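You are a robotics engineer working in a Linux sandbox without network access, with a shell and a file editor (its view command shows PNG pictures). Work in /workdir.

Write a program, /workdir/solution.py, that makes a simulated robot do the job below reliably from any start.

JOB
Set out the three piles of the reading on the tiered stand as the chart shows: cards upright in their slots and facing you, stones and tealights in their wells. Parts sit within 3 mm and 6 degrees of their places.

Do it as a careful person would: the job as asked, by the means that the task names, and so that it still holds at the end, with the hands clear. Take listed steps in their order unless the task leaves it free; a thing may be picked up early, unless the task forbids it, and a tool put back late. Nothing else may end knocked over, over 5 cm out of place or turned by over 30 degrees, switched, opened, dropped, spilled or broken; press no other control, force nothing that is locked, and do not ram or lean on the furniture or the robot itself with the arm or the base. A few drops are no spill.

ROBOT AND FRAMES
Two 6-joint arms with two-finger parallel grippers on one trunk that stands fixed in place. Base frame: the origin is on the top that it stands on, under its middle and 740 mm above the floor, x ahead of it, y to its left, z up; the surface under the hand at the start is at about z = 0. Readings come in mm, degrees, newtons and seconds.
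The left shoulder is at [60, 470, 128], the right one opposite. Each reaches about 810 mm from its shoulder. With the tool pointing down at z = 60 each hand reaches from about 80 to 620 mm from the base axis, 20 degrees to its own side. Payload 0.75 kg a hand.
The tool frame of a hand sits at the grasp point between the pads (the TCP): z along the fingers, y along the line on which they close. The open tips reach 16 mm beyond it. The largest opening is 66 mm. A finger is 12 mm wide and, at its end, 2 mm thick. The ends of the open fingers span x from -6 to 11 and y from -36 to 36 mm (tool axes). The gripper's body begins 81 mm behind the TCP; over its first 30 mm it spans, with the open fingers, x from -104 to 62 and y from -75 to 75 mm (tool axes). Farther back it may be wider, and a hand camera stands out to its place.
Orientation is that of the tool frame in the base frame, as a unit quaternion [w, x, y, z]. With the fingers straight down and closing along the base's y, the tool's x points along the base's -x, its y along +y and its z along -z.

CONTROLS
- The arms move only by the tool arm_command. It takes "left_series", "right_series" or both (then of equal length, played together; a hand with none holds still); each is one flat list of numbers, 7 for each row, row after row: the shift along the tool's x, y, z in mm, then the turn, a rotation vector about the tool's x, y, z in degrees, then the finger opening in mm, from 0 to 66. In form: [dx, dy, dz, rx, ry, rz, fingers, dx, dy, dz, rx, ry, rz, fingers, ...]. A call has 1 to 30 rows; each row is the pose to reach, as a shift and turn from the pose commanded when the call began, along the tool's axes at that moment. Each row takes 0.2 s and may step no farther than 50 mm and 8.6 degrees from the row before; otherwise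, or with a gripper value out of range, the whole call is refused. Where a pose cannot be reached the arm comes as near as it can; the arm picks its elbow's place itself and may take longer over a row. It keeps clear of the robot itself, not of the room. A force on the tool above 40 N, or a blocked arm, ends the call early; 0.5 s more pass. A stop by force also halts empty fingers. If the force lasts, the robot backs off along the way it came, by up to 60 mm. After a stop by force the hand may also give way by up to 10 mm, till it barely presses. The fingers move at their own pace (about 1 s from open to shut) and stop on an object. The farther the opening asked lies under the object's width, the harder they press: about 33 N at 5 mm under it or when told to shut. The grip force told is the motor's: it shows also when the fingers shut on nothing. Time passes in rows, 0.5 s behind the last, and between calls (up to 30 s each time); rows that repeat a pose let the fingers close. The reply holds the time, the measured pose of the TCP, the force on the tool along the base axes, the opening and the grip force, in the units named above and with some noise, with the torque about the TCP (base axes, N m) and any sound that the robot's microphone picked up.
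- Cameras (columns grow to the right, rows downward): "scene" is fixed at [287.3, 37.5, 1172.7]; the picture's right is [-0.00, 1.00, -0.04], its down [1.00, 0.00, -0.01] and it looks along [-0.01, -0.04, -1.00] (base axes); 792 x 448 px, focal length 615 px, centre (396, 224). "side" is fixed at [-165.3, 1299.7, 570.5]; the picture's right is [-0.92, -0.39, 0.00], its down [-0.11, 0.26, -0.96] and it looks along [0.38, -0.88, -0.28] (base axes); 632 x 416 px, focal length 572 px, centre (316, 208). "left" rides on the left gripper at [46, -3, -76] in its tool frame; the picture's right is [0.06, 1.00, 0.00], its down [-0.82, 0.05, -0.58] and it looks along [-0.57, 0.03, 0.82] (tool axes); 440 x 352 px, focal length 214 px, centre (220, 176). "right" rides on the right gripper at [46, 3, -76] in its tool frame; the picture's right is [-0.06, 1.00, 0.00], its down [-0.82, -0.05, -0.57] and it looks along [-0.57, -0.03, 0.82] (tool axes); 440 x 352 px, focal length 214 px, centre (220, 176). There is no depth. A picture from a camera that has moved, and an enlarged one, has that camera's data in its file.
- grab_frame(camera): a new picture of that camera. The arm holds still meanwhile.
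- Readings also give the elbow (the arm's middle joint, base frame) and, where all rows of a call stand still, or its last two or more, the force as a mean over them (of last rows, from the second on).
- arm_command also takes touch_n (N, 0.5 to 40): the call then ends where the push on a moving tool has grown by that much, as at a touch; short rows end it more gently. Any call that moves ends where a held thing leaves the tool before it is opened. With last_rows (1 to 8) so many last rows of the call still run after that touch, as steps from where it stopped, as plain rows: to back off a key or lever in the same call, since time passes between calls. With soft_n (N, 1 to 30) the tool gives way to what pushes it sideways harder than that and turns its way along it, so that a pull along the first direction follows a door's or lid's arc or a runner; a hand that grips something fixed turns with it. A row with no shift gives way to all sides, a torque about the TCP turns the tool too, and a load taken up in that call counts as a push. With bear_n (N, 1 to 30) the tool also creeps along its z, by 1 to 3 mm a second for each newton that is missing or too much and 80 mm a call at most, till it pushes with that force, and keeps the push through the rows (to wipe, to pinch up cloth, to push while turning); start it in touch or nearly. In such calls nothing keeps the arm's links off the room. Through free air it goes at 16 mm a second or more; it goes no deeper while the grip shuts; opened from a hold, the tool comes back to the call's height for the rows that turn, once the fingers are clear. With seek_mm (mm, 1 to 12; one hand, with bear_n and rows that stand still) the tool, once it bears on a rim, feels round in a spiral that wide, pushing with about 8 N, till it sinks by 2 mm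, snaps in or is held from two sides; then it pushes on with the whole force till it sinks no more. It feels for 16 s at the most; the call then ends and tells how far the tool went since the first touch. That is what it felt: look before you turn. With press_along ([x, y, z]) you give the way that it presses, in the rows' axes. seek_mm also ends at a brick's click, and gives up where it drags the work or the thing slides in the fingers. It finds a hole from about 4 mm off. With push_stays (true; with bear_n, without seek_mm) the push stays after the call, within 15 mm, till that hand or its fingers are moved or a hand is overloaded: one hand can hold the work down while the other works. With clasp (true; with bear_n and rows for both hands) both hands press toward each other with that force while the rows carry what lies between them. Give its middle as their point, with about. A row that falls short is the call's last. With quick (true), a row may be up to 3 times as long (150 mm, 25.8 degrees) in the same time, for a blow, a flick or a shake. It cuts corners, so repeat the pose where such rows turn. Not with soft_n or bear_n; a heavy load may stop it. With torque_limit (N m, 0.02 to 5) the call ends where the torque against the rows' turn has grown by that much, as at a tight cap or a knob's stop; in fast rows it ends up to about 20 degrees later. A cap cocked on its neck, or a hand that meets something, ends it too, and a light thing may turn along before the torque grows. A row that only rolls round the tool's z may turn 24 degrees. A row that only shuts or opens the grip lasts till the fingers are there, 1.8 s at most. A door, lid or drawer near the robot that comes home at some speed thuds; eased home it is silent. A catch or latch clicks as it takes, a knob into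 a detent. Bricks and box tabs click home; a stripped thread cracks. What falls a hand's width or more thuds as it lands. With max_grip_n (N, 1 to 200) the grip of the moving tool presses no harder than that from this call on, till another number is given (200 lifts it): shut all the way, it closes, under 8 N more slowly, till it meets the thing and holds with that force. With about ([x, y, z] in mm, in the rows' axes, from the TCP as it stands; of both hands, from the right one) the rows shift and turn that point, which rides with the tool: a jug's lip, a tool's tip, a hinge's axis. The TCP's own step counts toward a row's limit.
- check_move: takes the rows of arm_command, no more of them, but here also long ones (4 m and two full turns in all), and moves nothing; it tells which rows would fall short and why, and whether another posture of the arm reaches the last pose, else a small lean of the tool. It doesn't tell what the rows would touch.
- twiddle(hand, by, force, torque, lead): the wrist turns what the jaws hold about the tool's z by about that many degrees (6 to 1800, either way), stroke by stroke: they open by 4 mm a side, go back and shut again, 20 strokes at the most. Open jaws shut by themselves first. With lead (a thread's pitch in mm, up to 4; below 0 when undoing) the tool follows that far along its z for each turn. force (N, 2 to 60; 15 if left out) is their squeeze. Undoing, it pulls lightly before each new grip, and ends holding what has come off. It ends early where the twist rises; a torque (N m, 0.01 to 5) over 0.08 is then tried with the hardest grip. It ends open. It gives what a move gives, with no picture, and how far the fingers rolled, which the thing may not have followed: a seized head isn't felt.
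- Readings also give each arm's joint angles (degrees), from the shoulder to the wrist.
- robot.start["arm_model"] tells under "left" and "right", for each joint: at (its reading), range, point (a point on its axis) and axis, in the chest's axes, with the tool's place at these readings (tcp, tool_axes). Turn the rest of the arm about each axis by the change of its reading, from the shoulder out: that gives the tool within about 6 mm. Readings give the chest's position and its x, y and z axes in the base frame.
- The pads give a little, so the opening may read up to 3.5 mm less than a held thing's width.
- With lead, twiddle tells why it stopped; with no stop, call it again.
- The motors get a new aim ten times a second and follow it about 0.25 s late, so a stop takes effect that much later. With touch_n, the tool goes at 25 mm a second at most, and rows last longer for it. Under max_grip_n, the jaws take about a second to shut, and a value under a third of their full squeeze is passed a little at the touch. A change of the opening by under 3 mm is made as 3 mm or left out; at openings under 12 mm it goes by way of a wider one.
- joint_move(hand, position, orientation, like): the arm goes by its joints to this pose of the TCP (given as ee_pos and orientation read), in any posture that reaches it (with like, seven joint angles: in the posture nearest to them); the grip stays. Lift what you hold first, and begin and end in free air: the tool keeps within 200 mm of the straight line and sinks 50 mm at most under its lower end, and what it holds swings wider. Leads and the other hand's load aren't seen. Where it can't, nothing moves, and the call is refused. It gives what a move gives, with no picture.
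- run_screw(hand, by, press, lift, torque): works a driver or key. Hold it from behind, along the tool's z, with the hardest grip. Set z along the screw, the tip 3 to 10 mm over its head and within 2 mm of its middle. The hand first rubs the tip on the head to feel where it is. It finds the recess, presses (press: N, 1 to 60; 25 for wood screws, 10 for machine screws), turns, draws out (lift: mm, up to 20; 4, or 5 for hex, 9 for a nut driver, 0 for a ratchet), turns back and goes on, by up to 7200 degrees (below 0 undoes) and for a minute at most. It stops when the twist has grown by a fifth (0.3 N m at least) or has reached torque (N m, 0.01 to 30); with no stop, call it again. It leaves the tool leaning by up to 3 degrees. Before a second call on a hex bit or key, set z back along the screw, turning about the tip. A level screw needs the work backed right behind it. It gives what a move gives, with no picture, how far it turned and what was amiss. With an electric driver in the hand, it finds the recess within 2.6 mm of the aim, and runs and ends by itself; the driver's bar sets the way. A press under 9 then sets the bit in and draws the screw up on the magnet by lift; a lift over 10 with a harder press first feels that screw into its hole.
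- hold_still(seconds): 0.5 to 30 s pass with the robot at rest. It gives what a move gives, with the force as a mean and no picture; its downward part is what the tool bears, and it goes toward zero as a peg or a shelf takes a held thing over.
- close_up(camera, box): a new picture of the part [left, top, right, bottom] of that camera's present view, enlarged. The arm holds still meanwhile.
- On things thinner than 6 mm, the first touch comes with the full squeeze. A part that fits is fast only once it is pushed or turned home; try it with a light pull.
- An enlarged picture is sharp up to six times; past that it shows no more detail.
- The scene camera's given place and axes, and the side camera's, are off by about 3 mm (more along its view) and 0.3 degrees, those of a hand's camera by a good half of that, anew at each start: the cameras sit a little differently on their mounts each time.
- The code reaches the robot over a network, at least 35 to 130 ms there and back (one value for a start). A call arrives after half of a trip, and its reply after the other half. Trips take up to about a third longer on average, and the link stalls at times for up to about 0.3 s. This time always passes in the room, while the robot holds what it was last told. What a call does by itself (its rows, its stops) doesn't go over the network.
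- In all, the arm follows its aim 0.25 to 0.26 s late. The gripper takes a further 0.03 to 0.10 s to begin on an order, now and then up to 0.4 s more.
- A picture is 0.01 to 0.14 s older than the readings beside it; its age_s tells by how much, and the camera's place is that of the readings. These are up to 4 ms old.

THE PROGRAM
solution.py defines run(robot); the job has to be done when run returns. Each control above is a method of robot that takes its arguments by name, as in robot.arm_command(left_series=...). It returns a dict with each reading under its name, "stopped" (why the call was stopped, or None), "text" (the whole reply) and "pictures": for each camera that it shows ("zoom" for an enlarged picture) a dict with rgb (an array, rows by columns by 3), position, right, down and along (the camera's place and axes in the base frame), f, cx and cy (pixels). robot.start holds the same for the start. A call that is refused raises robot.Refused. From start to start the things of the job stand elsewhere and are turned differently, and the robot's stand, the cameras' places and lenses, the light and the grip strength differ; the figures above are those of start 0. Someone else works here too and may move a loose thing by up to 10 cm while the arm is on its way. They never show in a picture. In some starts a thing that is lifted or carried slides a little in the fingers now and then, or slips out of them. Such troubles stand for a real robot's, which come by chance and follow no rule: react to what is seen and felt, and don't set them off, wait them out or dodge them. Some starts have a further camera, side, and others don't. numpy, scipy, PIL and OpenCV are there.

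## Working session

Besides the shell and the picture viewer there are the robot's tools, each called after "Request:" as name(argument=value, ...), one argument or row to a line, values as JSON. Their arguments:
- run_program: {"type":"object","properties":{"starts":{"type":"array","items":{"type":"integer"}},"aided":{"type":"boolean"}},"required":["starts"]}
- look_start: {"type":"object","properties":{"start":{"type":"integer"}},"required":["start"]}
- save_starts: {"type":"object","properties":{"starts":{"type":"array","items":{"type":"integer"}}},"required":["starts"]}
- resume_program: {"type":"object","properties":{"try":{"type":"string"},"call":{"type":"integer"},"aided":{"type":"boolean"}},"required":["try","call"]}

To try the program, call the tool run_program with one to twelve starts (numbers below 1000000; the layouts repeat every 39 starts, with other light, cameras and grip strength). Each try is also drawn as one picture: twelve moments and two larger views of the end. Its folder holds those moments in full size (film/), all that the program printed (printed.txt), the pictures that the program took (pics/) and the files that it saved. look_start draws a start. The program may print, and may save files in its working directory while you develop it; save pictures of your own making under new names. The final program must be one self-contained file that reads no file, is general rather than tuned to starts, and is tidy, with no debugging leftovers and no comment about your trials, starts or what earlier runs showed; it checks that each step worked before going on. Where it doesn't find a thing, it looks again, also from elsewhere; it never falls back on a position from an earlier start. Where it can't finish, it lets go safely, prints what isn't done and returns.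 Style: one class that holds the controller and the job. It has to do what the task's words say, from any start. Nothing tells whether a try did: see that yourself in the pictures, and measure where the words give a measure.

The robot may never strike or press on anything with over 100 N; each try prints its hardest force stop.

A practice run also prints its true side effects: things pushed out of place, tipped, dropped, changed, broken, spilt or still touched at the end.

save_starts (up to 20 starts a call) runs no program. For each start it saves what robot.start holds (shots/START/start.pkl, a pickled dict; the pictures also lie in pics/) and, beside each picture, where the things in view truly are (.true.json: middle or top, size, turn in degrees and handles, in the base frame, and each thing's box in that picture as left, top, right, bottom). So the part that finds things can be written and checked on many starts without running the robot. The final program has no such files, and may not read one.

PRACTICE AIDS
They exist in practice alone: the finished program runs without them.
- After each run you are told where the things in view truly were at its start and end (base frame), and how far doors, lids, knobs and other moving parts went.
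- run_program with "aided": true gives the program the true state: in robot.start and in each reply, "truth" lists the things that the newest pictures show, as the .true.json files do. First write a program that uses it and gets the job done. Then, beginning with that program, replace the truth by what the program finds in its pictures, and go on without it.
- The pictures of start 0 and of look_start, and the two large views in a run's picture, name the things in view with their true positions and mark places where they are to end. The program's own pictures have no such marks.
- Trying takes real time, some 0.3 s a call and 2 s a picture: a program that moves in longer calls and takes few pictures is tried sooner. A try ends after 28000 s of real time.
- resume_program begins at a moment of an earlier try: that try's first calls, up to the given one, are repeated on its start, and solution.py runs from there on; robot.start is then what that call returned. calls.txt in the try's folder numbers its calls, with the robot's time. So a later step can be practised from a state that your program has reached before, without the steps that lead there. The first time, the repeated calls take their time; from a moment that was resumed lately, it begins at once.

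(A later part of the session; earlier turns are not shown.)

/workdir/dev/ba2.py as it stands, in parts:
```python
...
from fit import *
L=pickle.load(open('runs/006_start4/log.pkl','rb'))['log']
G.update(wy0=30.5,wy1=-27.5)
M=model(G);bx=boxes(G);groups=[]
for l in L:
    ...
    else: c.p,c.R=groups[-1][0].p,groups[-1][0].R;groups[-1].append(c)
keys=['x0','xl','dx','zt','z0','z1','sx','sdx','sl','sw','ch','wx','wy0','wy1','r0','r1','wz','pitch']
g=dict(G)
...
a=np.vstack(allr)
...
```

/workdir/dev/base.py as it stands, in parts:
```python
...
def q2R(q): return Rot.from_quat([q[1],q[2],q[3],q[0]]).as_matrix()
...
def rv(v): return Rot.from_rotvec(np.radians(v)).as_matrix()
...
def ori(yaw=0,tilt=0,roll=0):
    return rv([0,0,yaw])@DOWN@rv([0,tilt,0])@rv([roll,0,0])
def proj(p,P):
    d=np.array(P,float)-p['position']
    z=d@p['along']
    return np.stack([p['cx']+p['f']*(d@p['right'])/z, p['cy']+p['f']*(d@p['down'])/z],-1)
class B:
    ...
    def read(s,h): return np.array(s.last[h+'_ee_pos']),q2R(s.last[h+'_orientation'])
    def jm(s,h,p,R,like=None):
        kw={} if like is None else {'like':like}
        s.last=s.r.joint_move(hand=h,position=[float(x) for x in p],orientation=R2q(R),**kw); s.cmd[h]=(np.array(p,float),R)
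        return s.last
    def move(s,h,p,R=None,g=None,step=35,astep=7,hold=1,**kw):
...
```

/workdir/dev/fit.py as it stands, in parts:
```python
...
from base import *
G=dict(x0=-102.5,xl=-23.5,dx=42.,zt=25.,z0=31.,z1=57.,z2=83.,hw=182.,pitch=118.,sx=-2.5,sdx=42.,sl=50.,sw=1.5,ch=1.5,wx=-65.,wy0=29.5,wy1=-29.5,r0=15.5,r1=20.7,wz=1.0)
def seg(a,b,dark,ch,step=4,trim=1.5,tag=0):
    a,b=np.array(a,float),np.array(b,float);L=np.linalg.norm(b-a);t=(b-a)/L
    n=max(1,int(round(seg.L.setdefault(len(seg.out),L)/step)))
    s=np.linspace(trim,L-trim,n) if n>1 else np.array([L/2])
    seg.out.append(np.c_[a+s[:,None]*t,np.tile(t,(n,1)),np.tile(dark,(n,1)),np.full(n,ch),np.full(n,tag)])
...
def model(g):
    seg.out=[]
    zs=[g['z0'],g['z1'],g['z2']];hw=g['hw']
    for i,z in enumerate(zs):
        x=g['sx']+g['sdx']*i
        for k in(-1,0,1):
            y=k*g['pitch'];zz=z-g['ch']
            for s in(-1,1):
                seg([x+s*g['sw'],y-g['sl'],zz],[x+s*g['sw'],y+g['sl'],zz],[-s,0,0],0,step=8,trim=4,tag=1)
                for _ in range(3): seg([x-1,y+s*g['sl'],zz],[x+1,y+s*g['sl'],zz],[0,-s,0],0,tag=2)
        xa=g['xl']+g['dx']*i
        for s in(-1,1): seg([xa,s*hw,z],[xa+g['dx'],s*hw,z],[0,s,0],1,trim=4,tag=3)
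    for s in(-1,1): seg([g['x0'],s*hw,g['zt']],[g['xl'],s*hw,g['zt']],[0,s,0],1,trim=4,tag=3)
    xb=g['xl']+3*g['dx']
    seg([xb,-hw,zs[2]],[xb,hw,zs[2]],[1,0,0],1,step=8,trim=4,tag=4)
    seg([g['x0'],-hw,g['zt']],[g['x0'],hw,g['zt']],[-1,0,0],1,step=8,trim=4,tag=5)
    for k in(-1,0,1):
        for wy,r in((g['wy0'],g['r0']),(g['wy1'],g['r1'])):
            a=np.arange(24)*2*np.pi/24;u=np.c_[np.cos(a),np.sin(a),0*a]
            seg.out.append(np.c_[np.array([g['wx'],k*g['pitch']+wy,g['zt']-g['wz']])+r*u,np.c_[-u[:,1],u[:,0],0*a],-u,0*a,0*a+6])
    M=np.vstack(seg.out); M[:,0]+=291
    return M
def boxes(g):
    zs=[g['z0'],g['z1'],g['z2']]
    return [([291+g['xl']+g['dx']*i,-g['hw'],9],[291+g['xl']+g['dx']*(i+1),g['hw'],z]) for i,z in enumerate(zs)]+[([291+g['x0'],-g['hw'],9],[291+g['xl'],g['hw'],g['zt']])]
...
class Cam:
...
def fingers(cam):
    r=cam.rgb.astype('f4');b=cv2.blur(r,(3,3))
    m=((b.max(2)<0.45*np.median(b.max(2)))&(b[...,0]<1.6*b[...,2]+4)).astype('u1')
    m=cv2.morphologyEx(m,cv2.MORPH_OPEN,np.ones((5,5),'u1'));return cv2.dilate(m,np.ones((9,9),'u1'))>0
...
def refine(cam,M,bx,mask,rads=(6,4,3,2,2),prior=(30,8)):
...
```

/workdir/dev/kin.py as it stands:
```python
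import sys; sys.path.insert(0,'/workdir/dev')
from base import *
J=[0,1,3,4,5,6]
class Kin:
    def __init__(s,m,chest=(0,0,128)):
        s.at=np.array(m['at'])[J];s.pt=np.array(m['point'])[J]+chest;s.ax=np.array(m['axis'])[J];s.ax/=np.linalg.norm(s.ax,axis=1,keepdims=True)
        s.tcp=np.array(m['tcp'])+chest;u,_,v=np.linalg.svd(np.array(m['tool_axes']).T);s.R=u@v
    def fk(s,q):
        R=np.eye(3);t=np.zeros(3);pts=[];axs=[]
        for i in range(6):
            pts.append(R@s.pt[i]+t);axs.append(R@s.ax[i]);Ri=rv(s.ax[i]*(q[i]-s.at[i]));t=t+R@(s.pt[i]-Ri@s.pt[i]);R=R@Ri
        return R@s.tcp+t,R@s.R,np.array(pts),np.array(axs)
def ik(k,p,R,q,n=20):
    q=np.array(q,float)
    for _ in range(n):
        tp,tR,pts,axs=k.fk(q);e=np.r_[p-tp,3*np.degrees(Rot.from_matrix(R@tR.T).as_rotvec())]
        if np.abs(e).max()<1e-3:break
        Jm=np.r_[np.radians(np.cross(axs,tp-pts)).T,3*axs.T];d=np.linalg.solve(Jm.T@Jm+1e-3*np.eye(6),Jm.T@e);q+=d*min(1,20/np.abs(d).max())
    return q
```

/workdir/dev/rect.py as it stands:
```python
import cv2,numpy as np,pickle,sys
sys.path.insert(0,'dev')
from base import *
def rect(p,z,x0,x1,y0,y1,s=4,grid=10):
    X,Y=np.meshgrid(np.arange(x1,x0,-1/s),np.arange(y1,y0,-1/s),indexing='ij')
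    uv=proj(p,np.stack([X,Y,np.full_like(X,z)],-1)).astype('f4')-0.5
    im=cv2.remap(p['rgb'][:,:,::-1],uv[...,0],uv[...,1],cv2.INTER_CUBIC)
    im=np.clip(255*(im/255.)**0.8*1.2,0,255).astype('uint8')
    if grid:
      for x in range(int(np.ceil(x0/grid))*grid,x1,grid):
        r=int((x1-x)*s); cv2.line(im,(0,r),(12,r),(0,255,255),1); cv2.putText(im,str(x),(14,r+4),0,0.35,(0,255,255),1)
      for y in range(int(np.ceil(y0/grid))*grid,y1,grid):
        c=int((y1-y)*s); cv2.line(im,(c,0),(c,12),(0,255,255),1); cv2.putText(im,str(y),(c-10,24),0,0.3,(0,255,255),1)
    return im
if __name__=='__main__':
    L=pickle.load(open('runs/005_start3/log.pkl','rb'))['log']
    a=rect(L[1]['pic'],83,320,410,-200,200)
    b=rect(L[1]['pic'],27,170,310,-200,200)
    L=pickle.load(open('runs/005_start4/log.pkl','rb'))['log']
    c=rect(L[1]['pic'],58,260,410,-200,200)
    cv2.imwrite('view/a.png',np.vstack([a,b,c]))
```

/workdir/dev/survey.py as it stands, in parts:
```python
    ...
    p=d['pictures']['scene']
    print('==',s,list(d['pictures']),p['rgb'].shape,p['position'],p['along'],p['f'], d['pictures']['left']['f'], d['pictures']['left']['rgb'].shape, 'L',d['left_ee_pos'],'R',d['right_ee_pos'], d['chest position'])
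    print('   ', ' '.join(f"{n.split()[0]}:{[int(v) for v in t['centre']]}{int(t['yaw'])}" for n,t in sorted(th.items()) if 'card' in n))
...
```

View /workdir/view/a.png

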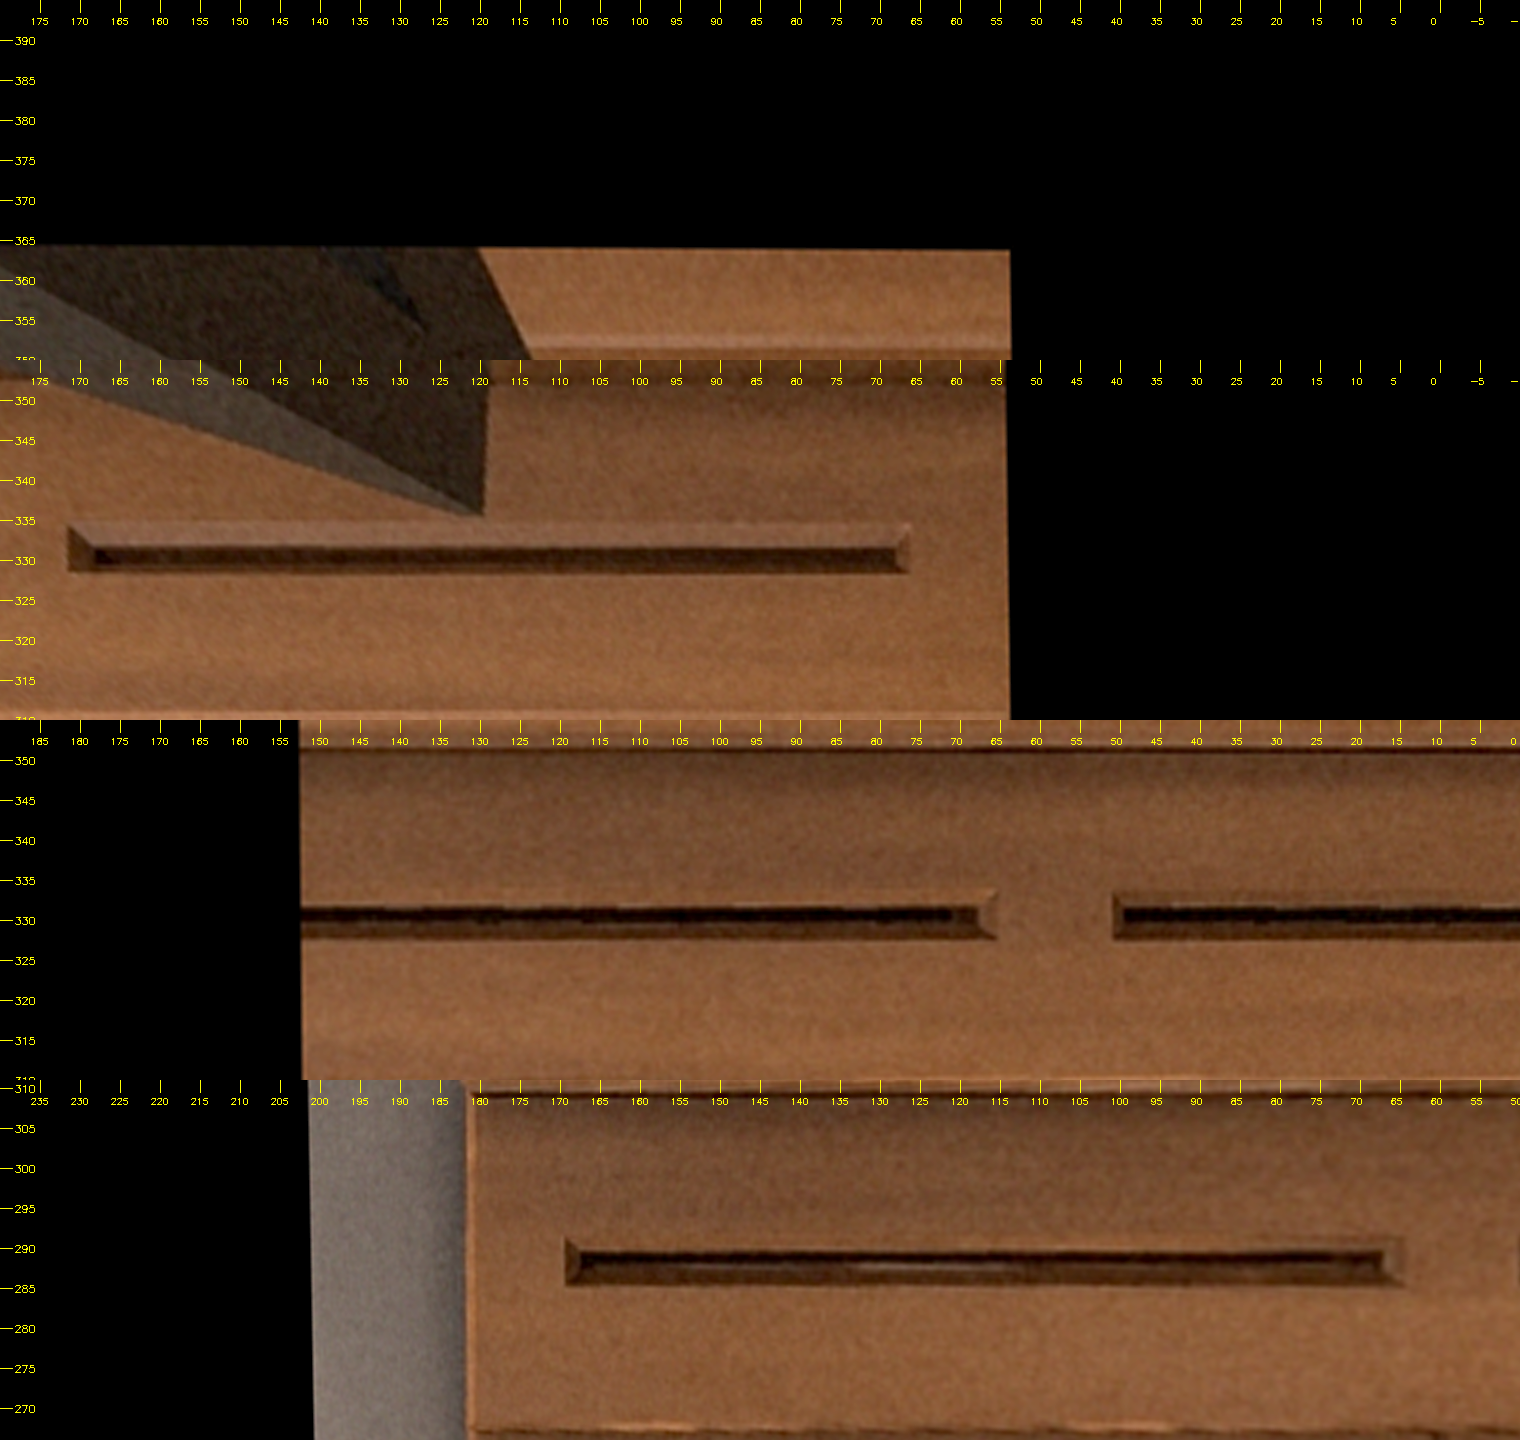

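```bash
cd /workdir; python3 - <<'E'
s=open('dev/fit.py').read()
s=s.replace("G=dict(x0=-102.5,xl=-23.5,dx=42.,zt=25.,z0=31.,z1=57.,z2=83.,hw=182.,pitch=118.,sx=-2.5,sdx=42.,sl=50.,sw=1.5,ch=1.5,wx=-65.,wy0=29.5,wy1=-29.5,r0=15.5,r1=20.7,wz=1.0)",
"G=dict(x0=-102.3,xl=-23.5,dx=42.,zt=27.,z0=33.,z1=58.,z2=83.,hw=182.,pitch=118.,sx=-2.5,sdx=42.,sl=50.,sw=1.2,ch=2.,wx=-64.5,wy0=31,wy1=-27,r0=15.2,r1=20.2,wz=0.7,sn=3.0,cn=0.,ce=2.)")
s=s.replace("""                seg([x+s*g['sw'],y-g['sl'],zz],[x+s*g['sw'],y+g['sl'],zz],[-s,0,0],0,step=8,trim=4,tag=1)
                for _ in range(3): seg([x-1,y+s*g['sl'],zz],[x+1,y+s*g['sl'],zz],[0,-s,0],0,tag=2)""",
"""                xx,zz=(x+g['sw'],z-g['ch']) if s>0 else (x-g['sn'],z-g['cn'])
                seg([xx,y-g['sl'],zz],[xx,y+g['sl'],zz],[-s,0,0],0,step=8,trim=4,tag=1);zz=z-g['ce']
                for _ in range(3): seg([x-1,y+s*g['sl'],zz],[x+1,y+s*g['sl'],zz],[0,-s,0],0,tag=2)""")
open('dev/fit.py','w').write(s)
s=open('dev/ba2.py').read()
s=s.replace("G.update(wy0=30.5,wy1=-27.5)\n","").replace("'z1','sx',","'z1','sn','cn','ce',")
open('dev/ba2.py','w').write(s)
E
python3 dev/ba2.py; python3 dev/fit.py >/dev/null
cat > dev/arm.py <<'E'
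import sys; sys.path.insert(0,'/workdir/dev')
from fit import *
from kin import *
np.set_printoptions(suppress=True,linewidth=200,precision=2)
F=pickle.load(open('view/fits.pkl','rb'));M=model(G);bx=boxes(G)
def grav(k,q):
    tp,tR,pts,axs=k.fk(q)
    ms=[(0.8,(pts[1]+pts[2])/2,1),(0.7,(pts[2]+pts[4])/2,2),(0.25,(pts[4]+pts[5])/2,4),(0.6,tp-tR@[15,0,100],5)]
    return np.array([sum(axs[i]@np.cross(c-pts[i],[0,0,-m*9.81e-3]) for m,c,j in ms if j>=i) for i in range(6)])
for run in('005_start3','005_start4'):
  st=pickle.load(open(f'runs/{run}/log.pkl','rb'))['start']
  for h in('left','right'):
    k=Kin(st['arm_model'][h]);D=[];qprev=None
    for r,i,l,p,R in F:
        if r!=run or l['cam']!=h:continue
        c=Cam(l['pic']);p0,R0=c.p.copy(),c.R.copy();c.p,c.R=p,R;m=fingers(c);res=refine(c,M,bx,m,rads=(2,2),prior=(30,8))
        q=np.array(l['read'][h+'_joint angles'])[J];tp,tR,pts,axs=k.fk(q);qc=ik(k,*l['cmd'][h],q)
        P=M[res['idx'],:3];d=(P-c.p)@c.R;n=res['n'];gd=c.f*np.c_[n/d[:,2:],-(n*d[:,:2]).sum(1)/d[:,2]**2]
        Jp=np.c_[-gd@c.R.T,np.radians(np.cross(gd,d))@c.R.T];W=res['w']/(1+(res['r']/.5)**2)**2
        H=Jp.T@(Jp*W[:,None])/W.sum()
        e=np.r_[c.p-p0,np.degrees(Rot.from_matrix(c.R@R0.T).as_rotvec())]
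        Jq=np.r_[np.radians(np.cross(axs,(p0+c.p)/2-pts)).T,axs.T];Jm=np.zeros((6,6));Jm[:3,:3]=tR;Jm[3:,3:]=tR
        dirn=np.zeros(6) if qprev is None else np.clip((q-qprev)/1.,-1,1);qprev=q
        D.append(dict(i=i,H=H,e=e,Jq=Jq,Jm=Jm,g=grav(k,q),dirn=dirn,q=q,N=W.sum()))
    print(run,h)
    for name,cols in(('off',lambda d:[d['Jq'],d['Jm']]),('off+base',lambda d:[d['Jq'],d['Jm'],np.eye(6)[:,:3]]),('grav',lambda d:[d['Jq'],d['Jm'],(d['Jq']*d['g'])[:,1:5]]),('dir',lambda d:[d['Jq'],d['Jm'],d['Jq']*d['dirn']]),('grav+dir',lambda d:[d['Jq'],d['Jm'],(d['Jq']*d['g'])[:,1:5],d['Jq']*d['dirn']]),('grav+dir+sg',lambda d:[d['Jq'],d['Jm'],(d['Jq']*d['g'])[:,1:5],d['Jq']*d['dirn'],(d['Jq']*np.tanh(d['g']/0.03))[:,3:6]])):
        A=[np.hstack(cols(d)) for d in D];n=A[0].shape[1];pr=np.r_[[3]*6,[2]*3,[.2]*3,[1]*(n-12)]
        H=sum(a.T@d['H']@a for a,d in zip(A,D))/0.2**2+np.diag(1/pr**2.);x=np.linalg.solve(H,sum(a.T@d['H']@d['e'] for a,d in zip(A,D))/0.2**2)
        rs=np.array([np.sqrt((a@x-d['e'])@d['H']@(a@x-d['e'])) for a,d in zip(A,D)])
        print('  ',name,'rms px',np.sqrt((rs**2).mean()).round(2),rs.max().round(2),x)
E
python3 dev/arm.py
```

```text
1 2004 [-0.22 -0.09 -0.    0.06  0.13]
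2 501 [-0.18 -0.07 -0.01  0.08  0.16]
3 471 [-0.39 -0.2  -0.01  0.18  0.33]
4 279 [-0.37 -0.12 -0.02  0.1   0.28]
5 118 [-0.63 -0.3  -0.01  0.41  0.7 ]
6 1191 [-0.24 -0.09 -0.    0.09  0.44]
{'x0': -102.43, 'xl': -23.47, 'dx': 42.06, 'zt': 27.91, 'z0': 33.42, 'z1': 58.15, 'z2': 83.0, 'hw': 182.0, 'pitch': 117.82, 'sx': -2.5, 'sdx': 42.02, 'sl': 49.73, 'sw': 1.06, 'ch': 0.62, 'wx': -64.35, 'wy0': 30.92, 'wy1': -26.94, 'r0': 15.13, 'r1': 20.2, 'wz': 0.53, 'sn': 2.9, 'cn': -1.41, 'ce': 0.54}
005_start3 left
   off rms px 0.63 1.16 [ 0.55 -0.88  0.87  0.08 -1.92  4.36 -1.06 -1.06 -0.76  0.22 -0.05 -0.09]
   off+base rms px 0.39 0.63 [ 0.2  -0.61  0.1   0.01 -1.59  4.23 -1.41 -1.17 -0.33  0.14  0.02 -0.03 -4.21  0.57 -1.25]
   grav rms px 0.47 0.71 [ 0.57 -1.01 -0.74  0.09 -1.35  4.56 -1.83 -1.15  1.92  0.21  0.03 -0.04  0.01  0.31  1.32 -0.19]
   dir rms px 0.55 0.88 [ 0.58 -0.91  0.87  0.06 -1.91  4.49 -1.44 -1.12 -0.77  0.22  0.02 -0.07  0.01  0.03 -0.   -0.07  0.05  0.06]
   grav+dir rms px 0.45 0.65 [ 0.58 -0.78  0.26  0.07 -1.4   4.57 -1.93 -1.    1.27  0.26  0.07 -0.05 -0.02  0.04  1.19  0.04 -0.02  0.05  0.01 -0.02  0.02 -0.02]
   grav+dir+sg rms px 0.43 0.62 [ 0.59 -0.9   0.63  0.05 -1.48  4.61 -1.93 -1.19  0.98  0.24  0.06 -0.06 -0.01 -0.04  0.56  0.02 -0.03  0.03  0.01 -0.05  0.02 -0.03  0.09  0.01  0.45]
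005_start3 right
   off rms px 0.76 1.25 [ 0.57 -0.23  0.34 -0.07 -2.22 -0.41 -0.8  -0.11 -1.17 -0.14  0.    0.03]
   off+base rms px 0.38 0.64 [ 0.03  0.11 -0.31 -0.21 -1.88 -0.67 -0.81 -0.49 -1.21 -0.17  0.01  0.01 -5.51  1.56 -0.81]
   grav rms px 0.63 1.03 [ 0.62 -0.28 -2.51 -0.08 -1.65 -0.16 -1.46 -0.01  1.18 -0.13  0.06 -0.04  0.    0.66  1.32 -0.79]
   dir rms px 0.7 1.12 [ 0.61 -0.18  0.26 -0.1  -2.16 -0.27 -1.06 -0.18 -1.34 -0.18  0.07  0.02 -0.    0.04  0.03 -0.07  0.06  0.06]
   grav+dir rms px 0.61 1.08 [ 0.63 -0.04 -1.45 -0.1  -1.61 -0.13 -1.46 -0.27  0.7  -0.21  0.09 -0.03 -0.02  0.34  1.29 -0.5  -0.03  0.06  0.04 -0.01  0.03 -0.  ]
   grav+dir+sg rms px 0.58 1.0 [ 0.64 -0.1  -1.31 -0.11 -1.64 -0.11 -1.41 -0.21  0.42 -0.21  0.03 -0.01 -0.    0.3   0.56 -1.   -0.03  0.03  0.01 -0.04  0.02 -0.01  0.11  0.08  0.  ]
005_start4 left
   off rms px 0.5 0.91 [ 0.7   0.05 -0.11 -1.28 -0.73 -1.82  1.05 -0.09 -0.52 -0.05  0.17  0.04]
   off+base rms px 0.35 0.59 [ 0.48  0.08  0.01 -1.38 -0.69 -1.94  1.55  0.33 -0.95  0.04  0.09  0.   -1.47 -2.34  0.3 ]
   grav rms px 0.47 0.83 [ 0.66  0.52 -2.37 -1.23 -0.51 -1.83  1.29  0.29 -0.44  0.02  0.12  0.03 -0.05  0.56  0.1  -0.56]
   dir rms px 0.48 0.77 [ 0.7   0.1  -0.19 -1.3  -0.67 -1.81  1.17 -0.05 -0.54 -0.02  0.17  0.02 -0.01  0.04  0.04 -0.01  0.04 -0.03]
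   grav+dir rms px 0.46 0.67 [ 0.66  0.59 -1.73 -1.24 -0.48 -1.83  1.37  0.39 -0.55  0.06  0.13  0.02 -0.05  0.36  0.11 -0.32 -0.01  0.03  0.04 -0.    0.03 -0.02]
   grav+dir+sg rms px 0.44 0.64 [ 0.67  0.6  -1.84 -1.24 -0.46 -1.83  1.43  0.44 -0.69  0.07  0.08  0.01 -0.04  0.38 -0.17 -0.75 -0.01  0.02  0.02 -0.01  0.02 -0.03  0.05  0.07 -0.24]
005_start4 right
   off rms px 4.24 16.13 [ 0.72  1.71 -1.69 -1.52 -1.19 -1.04 -3.27 -7.63 -4.84 -1.35  0.87 -1.36]
   off+base rms px 4.09 14.53 [ 1.61  1.31 -0.32 -1.35 -2.16 -0.81 -3.25 -6.77 -3.53 -1.28  0.81 -1.14  8.29 -2.73  5.22]
   grav rms px 4.08 14.61 [  0.72   0.62   0.13  -1.62  -3.2   -1.56  -0.82  -6.28 -11.65  -1.02   0.6   -1.19   0.13   0.06  -3.73  -0.92]
   dir rms px 4.04 14.32 [ 0.66  1.05 -0.35 -1.43 -2.34 -1.6  -4.02 -7.02 -6.15 -1.02  0.86 -1.17 -0.06 -0.24 -0.42  0.17 -0.31 -0.02]
   grav+dir rms px 3.9 13.14 [  0.67   0.45  -2.95  -1.47  -3.96  -1.89  -1.67  -6.2  -12.87  -0.76   0.59  -1.07   0.09   1.18  -3.93  -2.02   0.04  -0.32  -0.46   0.04  -0.25   0.2 ]
   grav+dir+sg rms px 3.8 12.46 [  0.73  -0.01  -1.25  -1.65  -4.49  -2.07  -1.3   -4.45 -13.59  -0.5    0.72  -1.     0.09   0.91  -5.65   1.46  -0.03  -0.32  -0.38  -0.01  -0.17   0.11   0.22  -0.56  -3.04]
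```

```bash
cd /workdir; cat > dev/mount.py <<'E'
import sys; sys.path.insert(0,'/workdir/dev')
from base import *
np.set_printoptions(suppress=True,linewidth=200,precision=2)
rows=[]
for h in('left','right'):
  A=[];crops=[]
  for s in range(40):
    d=pickle.load(open(f'shots/{s}/start.pkl','rb'));p=d['pictures'][h];tp=np.array(d[h+'_ee_pos']);tR=q2R(d[h+'_orientation'])
    R=np.array([p['right'],p['down'],p['along']]).T
    A.append(np.r_[tR.T@(p['position']-tp),(tR.T@R).T.ravel()*100])
    if s<6:
        c=cv2.resize(p['rgb'][110:170,120:320,::-1],None,fx=4,fy=4,interpolation=cv2.INTER_CUBIC);c=np.clip(255*(c/255.)**0.6,0,255).astype('u1')
        for y in(-33,33):
          for x in(-6,6,11):
            u=(proj(p,tp+tR@[x,y,16])-[120,110])*4;cv2.circle(c,tuple(u.astype(int)),2,(0,255,0),-1)
        crops.append(c)
  A=np.array(A);print(h,A.mean(0),A.std(0),sep='\n');rows.append(np.vstack(crops))
cv2.imwrite('view/a.png',np.hstack(rows))
E
python3 dev/mount.py
```

```text
left
[ 46.44  -2.78 -76.59   5.94  99.82   0.03 -81.67   4.88 -57.51 -57.41   3.39  81.81]
[0.56 0.47 0.16 0.09 0.01 0.12 0.07 0.1  0.1  0.1  0.11 0.07]
right
[ 46.48   2.7  -75.85  -6.02  99.82   0.01 -81.64  -4.92 -57.54 -57.43  -3.48  81.79]
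[0.74 0.81 0.15 0.1  0.01 0.11 0.07 0.09 0.09 0.1  0.12 0.07]
```

View /workdir/view/a.png

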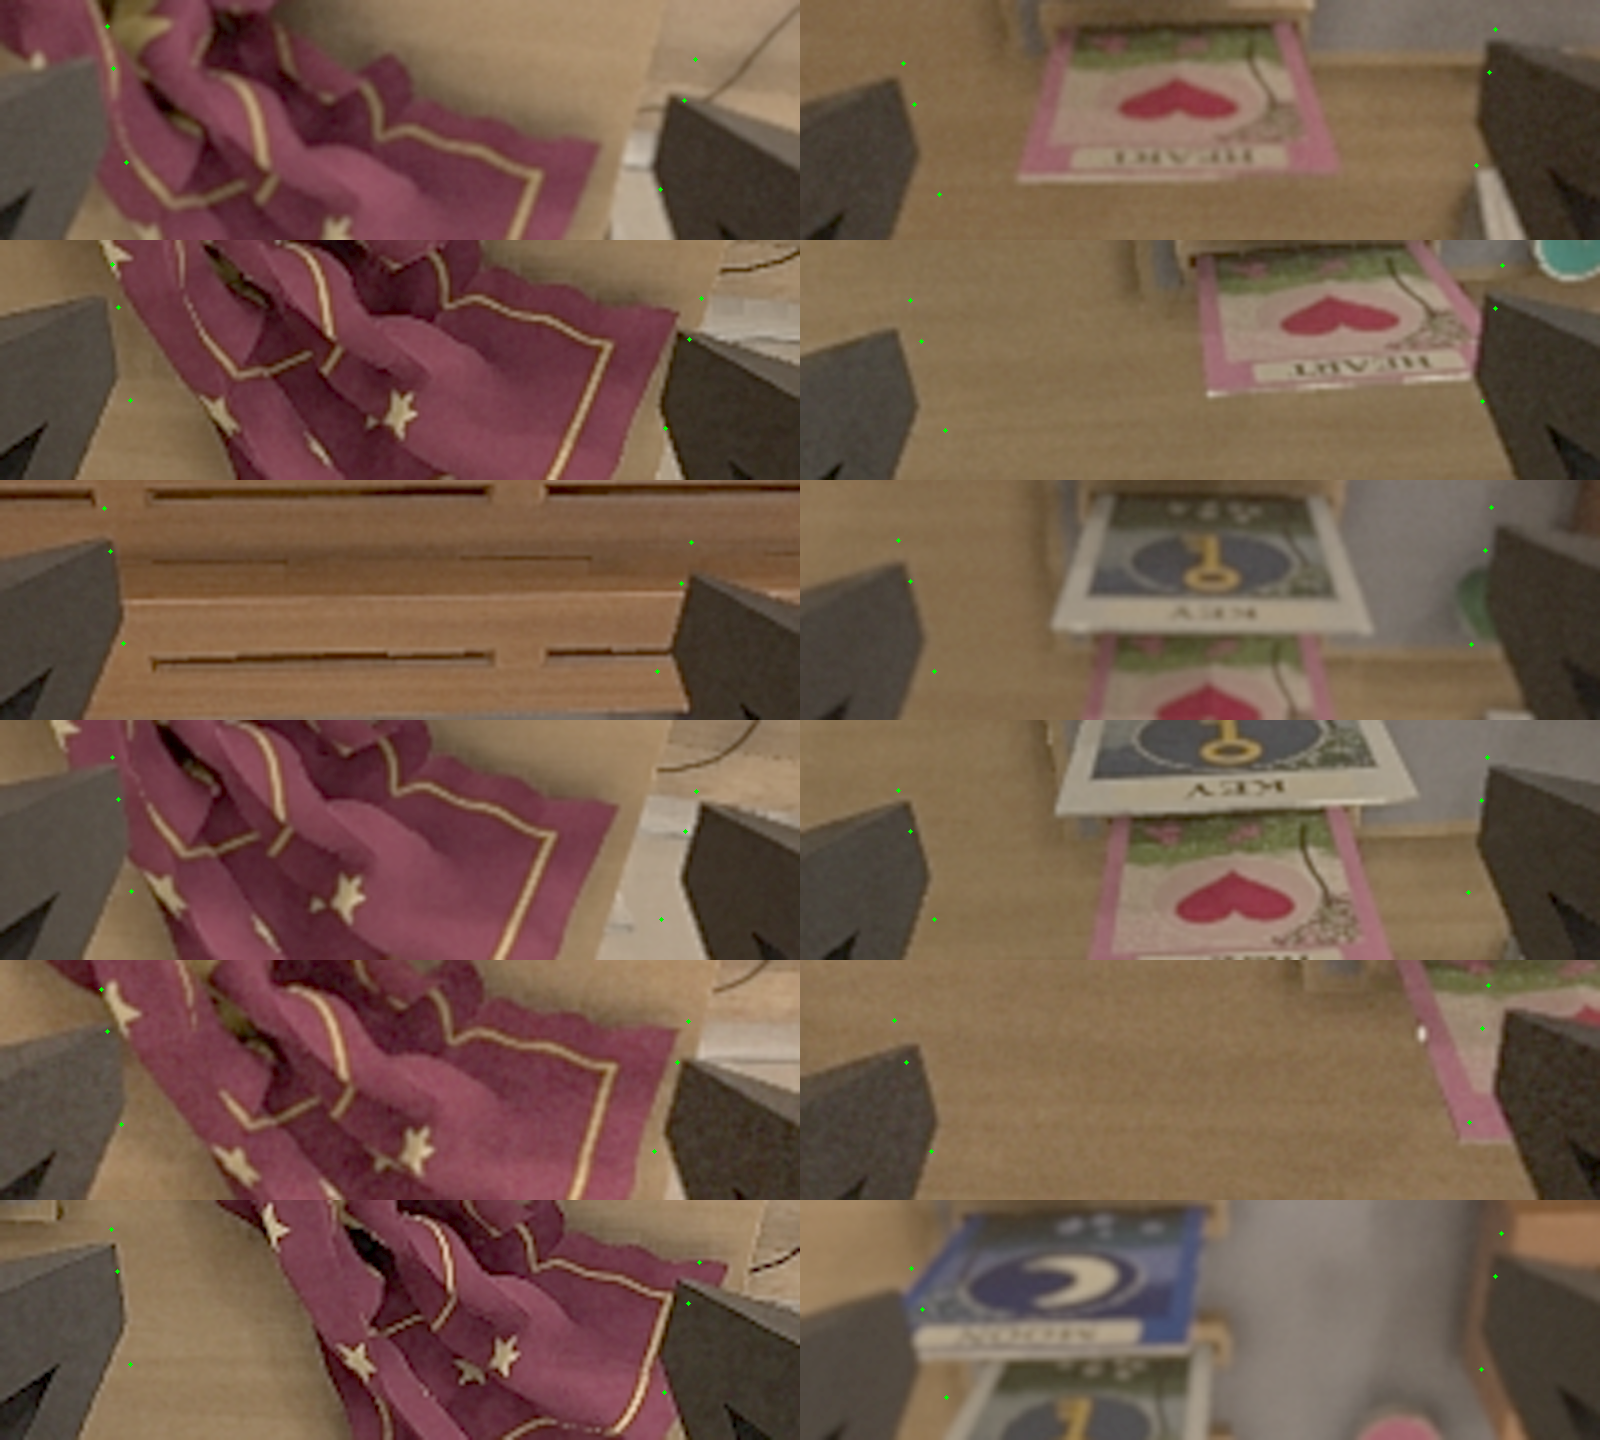

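```bash
cd /workdir; cat > dev/servo.py <<'E'
import sys; sys.path.insert(0,'/workdir/dev')
from kin import *
from scipy.optimize import least_squares
np.set_printoptions(suppress=True,linewidth=200,precision=2)
def grav(k,q):
    tp,tR,pts,axs=k.fk(q)
    ms=[(0.8,(pts[1]+pts[2])/2,1),(0.7,(pts[2]+pts[4])/2,2),(0.25,(pts[4]+pts[5])/2,4),(0.6,tp-tR@[15,0,100],5)]
    return np.array([sum(axs[i]@np.cross(c-pts[i],[0,0,-m*9.81e-3]) for m,c,j in ms if j>=i) for i in range(6)])
for run in('005_start3','005_start4'):
  D=pickle.load(open(f'runs/{run}/log.pkl','rb'))
  print(open(f'runs/{run}/printed.txt').read().split('\n')[:2])
  for h,sg in(('left',1),('right',-1)):
    k=Kin(D['start']['arm_model'][h]);L=[l for l in D['log'] if l['cam']==h];o=np.array([280,sg*470,280.])
    Q=np.array([ik(k,np.array(l['read'][h+'_ee_pos']),q2R(l['read'][h+'_orientation']),np.array(l['read'][h+'_joint angles'])[J]) for l in L])
    g=np.array([grav(k,q) for q in Q]);tau=[]
    for l,q in zip(L,Q):
        tp,tR,pts,axs=k.fk(q);tau.append(np.cross(axs,tp-pts)@np.array(l['read'][h+'_contact_force'])/1000+axs@np.array(l['read'][h+'_ft_torque']))
    tau=np.array(tau)
    def f(x):
        Rd=rv(x[3:6]);QC=np.array([ik(k,o+x[:3]+Rd@(l['cmd'][h][0]-o),Rd@l['cmd'][h][1],q) for l,q in zip(L,Q)])
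        return (Q-QC-g*x[6:12]-tau*x[12:18])
    r=least_squares(lambda x:np.r_[f(x).ravel(),x[6]*1.],np.zeros(18),diff_step=None,x_scale=1,max_nfev=6,jac='2-point',loss='soft_l1',f_scale=0.1) if 0 else None
    x=np.zeros(18)
    for it in range(3):
        r0=f(x).ravel();Jm=np.array([(f(x+0.1*e).ravel()-r0)/0.1 for e in np.eye(18)]).T;x-=np.linalg.solve(Jm.T@Jm+1e-4*np.eye(18),Jm.T@r0)
    print(h,'D',x[:6],'grav',x[6:12],'1/kp',x[12:],'res',f(x).std(0),'tau sd',tau.std(0),'tau mean',tau.mean(0),'g',g.mean(0))
E
python3 dev/servo.py
```

```text
['left (array([ 1.7,  2. , -2.6]), array([0.11, 0.92, 0.34]))', 'right (array([ 2.5,  1.4, -2.8]), array([-0.23,  0.57,  0.11]))']
left D [ 1.13 -1.64 -1.49  0.25  0.02 -0.03] grav [  0.     0.07   0.21   1.14   2.33 -40.1 ] 1/kp [-0.21 -0.71  0.56  0.6   0.09  6.41] res [0.29 0.57 0.42 0.14 0.26 0.21] tau sd [0.18 0.28 0.75 0.1  0.51 0.03] tau mean [0.05 0.03 0.02 0.03 0.03 0.01] g [ 0.    5.86  3.57 -0.02  0.06 -0.  ]
right D [ 1.42  1.08 -1.55 -0.24  0.11  0.1 ] grav [  0.     0.1    0.18   0.65   2.15 -68.38] 1/kp [ 0.75 -0.83  0.56 -0.22 -0.08  4.56] res [0.23 0.53 0.46 0.15 0.32 0.29] tau sd [0.25 0.3  0.82 0.1  0.55 0.02] tau mean [-0.06  0.17  0.04 -0.01 -0.03 -0.  ] g [ 0.    5.86  3.58 -0.02  0.06 -0.  ]
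['left (array([ 2.3,  1.9, -3. ]), array([0.11, 0.92, 0.23]))', 'right (array([ 2.8,  1.9, -2.8]), array([0.  , 0.57, 0.  ]))']
left D [ 0.97 -1.05 -1.05  0.58  0.29 -0.01] grav [  0.     0.07   0.13   0.37   0.97 -11.41] 1/kp [-0.34 -0.94  0.65  0.38 -0.11  7.96] res [0.28 0.58 0.25 0.23 0.19 0.31] tau sd [0.19 0.36 0.84 0.09 0.54 0.03] tau mean [0.01 0.14 0.11 0.01 0.04 0.01] g [ 0.    5.86  3.57 -0.02  0.06 -0.  ]
right D [ 0.12  1.04 -1.04 -0.57  0.35 -0.08] grav [ 0.    0.08  0.13  0.15  0.83 16.2 ] 1/kp [ 0.9  -0.92  0.57  0.27 -0.    6.5 ] res [0.19 0.59 0.31 0.18 0.18 0.21] tau sd [0.21 0.34 0.8  0.12 0.52 0.04] tau mean [0.03 0.06 0.01 0.01 0.   0.  ] g [ 0.    5.87  3.57 -0.02  0.06 -0.  ]
```

```bash
cd /workdir; cat > dev/exp3.py <<'E'
def run(robot):
    b=B(robot);h='left';k=Kin(robot.start['arm_model'][h]);out=[]
    p,R=b.read(h); b.move(h,[p[0],p[1],280]); b.jm(h,[280,470,280],ori())
    def qr():
        return ik(k,*b.read(h),np.array(b.last[h+'_joint angles'])[J])
    def rows(Q):
        p0,R0=b.cmd[h];r=[]
        for q in Q:
            p,R=k.fk(q)[:2];r+=[*(R0.T@(p-p0)),*np.degrees(Rot.from_matrix(R0.T@R).as_rotvec()),66]
        b.last=robot.arm_command(left_series=[float(x) for x in r]);b.cmd[h]=(p,R)
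    def test(tag,reps=2):
        qc=ik(k,*b.cmd[h],qr())
        for n in(1,6):
          for rep in range(reps):
            for s in(1,-1):
                d=s*np.array([2.5,-2,2.5,2.5,-2.5,2.5])
                rows([qc+d,qc+d]+[qc+d*(1-(i+1)/n) for i in range(n)]);e=qr()-qc
                out.append((tag,n,s,qc,e,b.last[h+'_contact_force'],b.last[h+'_ft_torque']))
        for rep in range(reps):
            for s in(1,-1):
                d=s*np.array([1.2,-2,1.6,.6,-.8,1.])
                rows([qc+d*a for a in(1,1,-.8,-.8,.65,.65,-.5,-.5,.35,.35,-.2,-.2,0)]);e=qr()-qc
                out.append((tag,0,s,qc,e,b.last[h+'_contact_force'],b.last[h+'_ft_torque']))
    test('park')
    b.move(h,[330,20,220],ori(90,20));test('A')
    b.move(h,[280,330,260],ori(90,20));test('B')
    b.move(h,[226,30,130],ori(-60,0));test('C')
    for p,yaw,t in [([300,50,170],0,0),([290,-40,170],0,0),([300,130,200],-90,0),([320,20,190],90,25),([330,130,200],90,30),([310,-70,190],90,35),([200,40,150],0,-15)]: b.move(h,p,ori(yaw,t))
    b.move(h,[330,20,220],ori(90,20));test('A2')
    b.jm(h,[330,20,220],ori(90,20));test('A3')
    b.move(h,[280,330,260],ori(90,20));b.move(h,[280,470,280],ori());test('park2')
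    pickle.dump(out,open('out.pkl','wb'))
E
(cat dev/base.py; sed 1,2d dev/kin.py; cat dev/exp3.py) > solution.py
```

```text
(no output)
```

Request:
run_program(
  starts=[4],
)

```text
start 4: the program ran to its end; ended at 232 s after 100 calls; force stops 0; side effects: none; picture: runs/007_start4/film.png
truly, at the start (base frame, mm): moon card middle [312.0, -345.0, 82.0], turned -90.0 degrees; flame card middle [282.0, 345.0, 82.0], turned -90.0 degrees; leaf card middle [382.0, 345.0, 82.0], turned -90.0 degrees; heart card middle [432.0, -345.0, 82.0], turned -90.0 degrees; sun card middle [252.0, -345.0, 82.0], turned -90.0 degrees; star card middle [432.0, 345.0, 82.0], turned -90.0 degrees; river card middle [332.0, 345.0, 82.0], turned -90.0 degrees; key card middle [372.0, -345.0, 82.0], turned -90.0 degrees; feather card middle [232.0, 345.0, 82.0], turned -90.0 degrees; jade marker middle [323.0, -237.0, 30.0], turned 90.0 degrees; yellow tealight middle [306.0, 241.0, 17.0], turned 58.0 degrees; rose quartz marker middle [174.0, 237.0, 30.0], turned -48.0 degrees; teal tealight middle [265.0, -249.0, 17.0], turned 164.0 degrees; lapis marker middle [560.0, 264.0, 21.0], turned 170.0 degrees; pink tealight middle [433.0, -107.0, 17.0], turned -152.0 degrees; sun cloth middle [439.0, 564.0, 25.0], its own corners [[325.0, 579.0, 54.0], [368.0, 530.0, 1.0], [598.0, 545.0, 15.0], [463.0, 706.0, 12.0]], 31% lying open
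truly, at the end (base frame, mm): moon card middle [312.0, -345.0, 82.0], turned -90.0 degrees; flame card middle [282.0, 345.0, 82.0], turned -90.0 degrees; leaf card middle [382.0, 345.0, 82.0], turned -90.0 degrees; heart card middle [432.0, -345.0, 82.0], turned -90.0 degrees; sun card middle [252.0, -345.0, 82.0], turned -90.0 degrees; star card middle [432.0, 345.0, 82.0], turned -90.0 degrees; river card middle [332.0, 345.0, 82.0], turned -90.0 degrees; key card middle [372.0, -345.0, 82.0], turned -90.0 degrees; feather card middle [232.0, 345.0, 82.0], turned -90.0 degrees; jade marker middle [323.0, -237.0, 30.0], turned 90.0 degrees; yellow tealight middle [306.0, 241.0, 17.0], turned 58.0 degrees; rose quartz marker middle [174.0, 237.0, 30.0], turned -48.0 degrees; teal tealight middle [265.0, -249.0, 17.0], turned 164.0 degrees; lapis marker middle [560.0, 264.0, 21.0], turned 170.0 degrees; pink tealight middle [433.0, -107.0, 17.0], turned -152.0 degrees; sun cloth middle [439.0, 564.0, 25.0], its own corners [[325.0, 579.0, 54.0], [368.0, 530.0, 1.0], [598.0, 545.0, 15.0], [463.0, 706.0, 12.0]], 31% lying open
```

```bash
cd /workdir; python3 -c "
import pickle,numpy as np,glob
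np.set_printoptions(suppress=True,linewidth=200,precision=2)
O=pickle.load(open(sorted(glob.glob('runs/*/out.pkl'))[-1],'rb'))
for tag in dict.fromkeys(o[0] for o in O):
    print(tag,[o for o in O if o[0]==tag][0][3])
    for n in(1,6,0):
        a=np.array([o[4] for o in O if o[0]==tag and o[1]==n and o[2]==1]);b=np.array([o[4] for o in O if o[0]==tag and o[1]==n and o[2]==-1])
        print('  ',n,'mid',(a+b).mean(0)/2,'half',(a-b).mean(0)/2*[1,-1,1,1,-1,1],'rep',(abs(a[0]-a[1])+abs(b[0]-b[1]))/2)
"
```

```text
park [  0.   -25.38 104.79   0.   100.64  -0.04]
   1 mid [-0.05  0.39  0.6   0.03  0.01  0.01] half [0.23 0.4  0.6  0.33 0.17 0.34] rep [0.23 0.16 0.1  0.17 0.22 0.24]
   6 mid [-0.1   0.39  0.54  0.12  0.04 -0.08] half [0.5  0.35 0.5  0.01 0.09 0.39] rep [0.08 0.07 0.02 0.   0.12 0.19]
   0 mid [-0.01  0.33  0.55 -0.03  0.    0.02] half [ 0.    0.09 -0.09 -0.14 -0.04  0.29] rep [0.09 0.16 0.18 0.06 0.22 0.11]
A [ 54.71  22.18  63.17  11.67  78.3  143.94]
   1 mid [ 0.01  1.18  0.4  -0.    0.24  0.08] half [0.14 0.76 0.53 0.21 0.18 0.25] rep [0.22 0.17 0.3  0.23 0.19 0.33]
   6 mid [-0.06  1.15  0.63  0.07  0.12 -0.15] half [0.37 0.75 0.52 0.23 0.1  0.29] rep [0.08 0.05 0.03 0.16 0.04 0.25]
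   0 mid [-0.07  1.08  0.63 -0.06  0.13 -0.1 ] half [ 0.08  0.14  0.08 -0.12 -0.13  0.03] rep [0.14 0.13 0.14 0.09 0.42 0.25]
B [ 18.02 -24.04 109.95  19.04  87.78 108.28]
   1 mid [-0.02  0.49  0.46 -0.15  0.16  0.07] half [0.37 0.56 0.7  0.21 0.32 0.27] rep [0.1  0.27 0.33 0.22 0.24 0.17]
   6 mid [ 0.04  0.52  0.49 -0.2   0.14 -0.02] half [0.39 0.47 0.63 0.19 0.26 0.28] rep [0.03 0.01 0.02 0.08 0.05 0.27]
   0 mid [-0.01  0.44  0.61 -0.1   0.13  0.16] half [-0.05  0.05 -0.08  0.02 -0.08 -0.14] rep [0.14 0.19 0.06 0.08 0.04 0.17]
C [69.33 23.54 75.96  0.01 80.54  9.28]
   1 mid [ 0.12  1.14  0.5  -0.13  0.06  0.09] half [0.17 0.94 0.77 0.18 0.31 0.37] rep [0.08 0.15 0.34 0.18 0.42 0.16]
   6 mid [0.   1.2  0.54 0.01 0.04 0.07] half [0.35 0.75 0.53 0.15 0.11 0.35] rep [0.12 0.01 0.1  0.05 0.09 0.08]
   0 mid [-0.02  1.06  0.63 -0.09  0.01  0.09] half [-0.01 -0.02 -0.03 -0.05 -0.04 -0.04] rep [0.12 0.15 0.08 0.14 0.08 0.23]
A2 [ 54.71  22.18  63.17  11.67  78.3  143.94]
   1 mid [-0.47  0.18  2.18  0.06 -0.34 -0.63] half [0.16 0.89 0.73 0.21 0.31 0.25] rep [0.18 0.07 0.06 0.22 0.1  0.28]
   6 mid [-0.5   0.05  2.42  0.22 -0.62 -0.72] half [0.38 0.84 0.64 0.08 0.25 0.2 ] rep [0.11 0.11 0.1  0.1  0.1  0.11]
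   0 mid [-0.43  0.22  2.09 -0.   -0.59 -0.54] half [-0.05 -0.02  0.1   0.    0.02 -0.05] rep [0.04 0.12 0.34 0.16 0.14 0.02]
A3 [ 54.71  22.18  63.17  11.67  78.3  143.94]
   1 mid [-0.06  1.09  0.67 -0.07  0.07 -0.02] half [0.23 0.72 0.42 0.05 0.08 0.37] rep [0.09 0.13 0.23 0.03 0.1  0.17]
   6 mid [-0.07  1.09  0.72 -0.03 -0.04 -0.11] half [0.25 0.83 0.64 0.4  0.27 0.02] rep [0.09 0.03 0.09 0.2  0.16 0.11]
   0 mid [-0.04  1.15  0.52 -0.17  0.1   0.  ] half [-0.08  0.03  0.06  0.06 -0.05 -0.11] rep [0.04 0.21 0.38 0.04 0.06 0.19]
park2 [  0.   -25.38 104.79   0.   100.64  -0.04]
   1 mid [0.06 0.43 0.52 0.   0.05 0.06] half [0.21 0.4  0.61 0.35 0.24 0.22] rep [0.09 0.19 0.13 0.   0.05 0.2 ]
   6 mid [-0.16  0.53  0.47  0.11  0.12  0.  ] half [0.33 0.41 0.61 0.18 0.23 0.21] rep [0.17 0.13 0.19 0.12 0.12 0.09]
   0 mid [-0.08  0.48  0.61  0.03  0.05 -0.21] half [-0.05  0.01 -0.06 -0.03 -0.06 -0.08] rep [0.13 0.08 0.13 0.17 0.07 0.2 ]
```

```bash
cd /workdir; cat > dev/grip.py <<'E'
import sys; sys.path.insert(0,'/workdir/dev')
from base import *
L=pickle.load(open('runs/006_start4/log.pkl','rb'))['log']
S=[l for l in L if l['cam']=='side' and l['tag']=='grip']
out=[]
for l,ax in zip(S,(0,1,1)):
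    p=l['pic'];tp=np.array(l['read']['left_ee_pos']);R=q2R(l['read']['left_orientation']);s=2.2
    Z,A=np.meshgrid(np.arange(-270,40,1/s),np.arange(-130,130,1/s),indexing='ij')
    P=tp+Z[...,None]*R[:,2]+A[...,None]*R[:,ax];uv=proj(p,P).astype('f4')-.5
    im=cv2.remap(p['rgb'][:,:,::-1],uv[...,0],uv[...,1],cv2.INTER_CUBIC);im=np.clip(255*(im/255.)**0.55,0,255).astype('u1')
    for z in range(-260,40,20):
        cv2.putText(im,str(z),(0,int((z+270)*s)+4),0,.35,(0,255,255))
        for a in range(-120,130,20):cv2.circle(im,(int((a+130)*s),int((z+270)*s)),1,(0,255,0) if a and z else (0,0,255),-1)
    for a in range(-120,130,20):cv2.putText(im,str(a),(int((a+130)*s)-10,10),0,.35,(0,255,255))
    out.append(im);print(R.T@(p['position']-tp))
cv2.imwrite('view/a.png',np.hstack(out))
E
python3 dev/grip.py
```

```text
[ 232.99200184 1243.68606112 -437.99091137]
[-1241.66948143   250.74950253  -429.98135525]
[-1241.13907017   250.07830736  -433.28834357]
```

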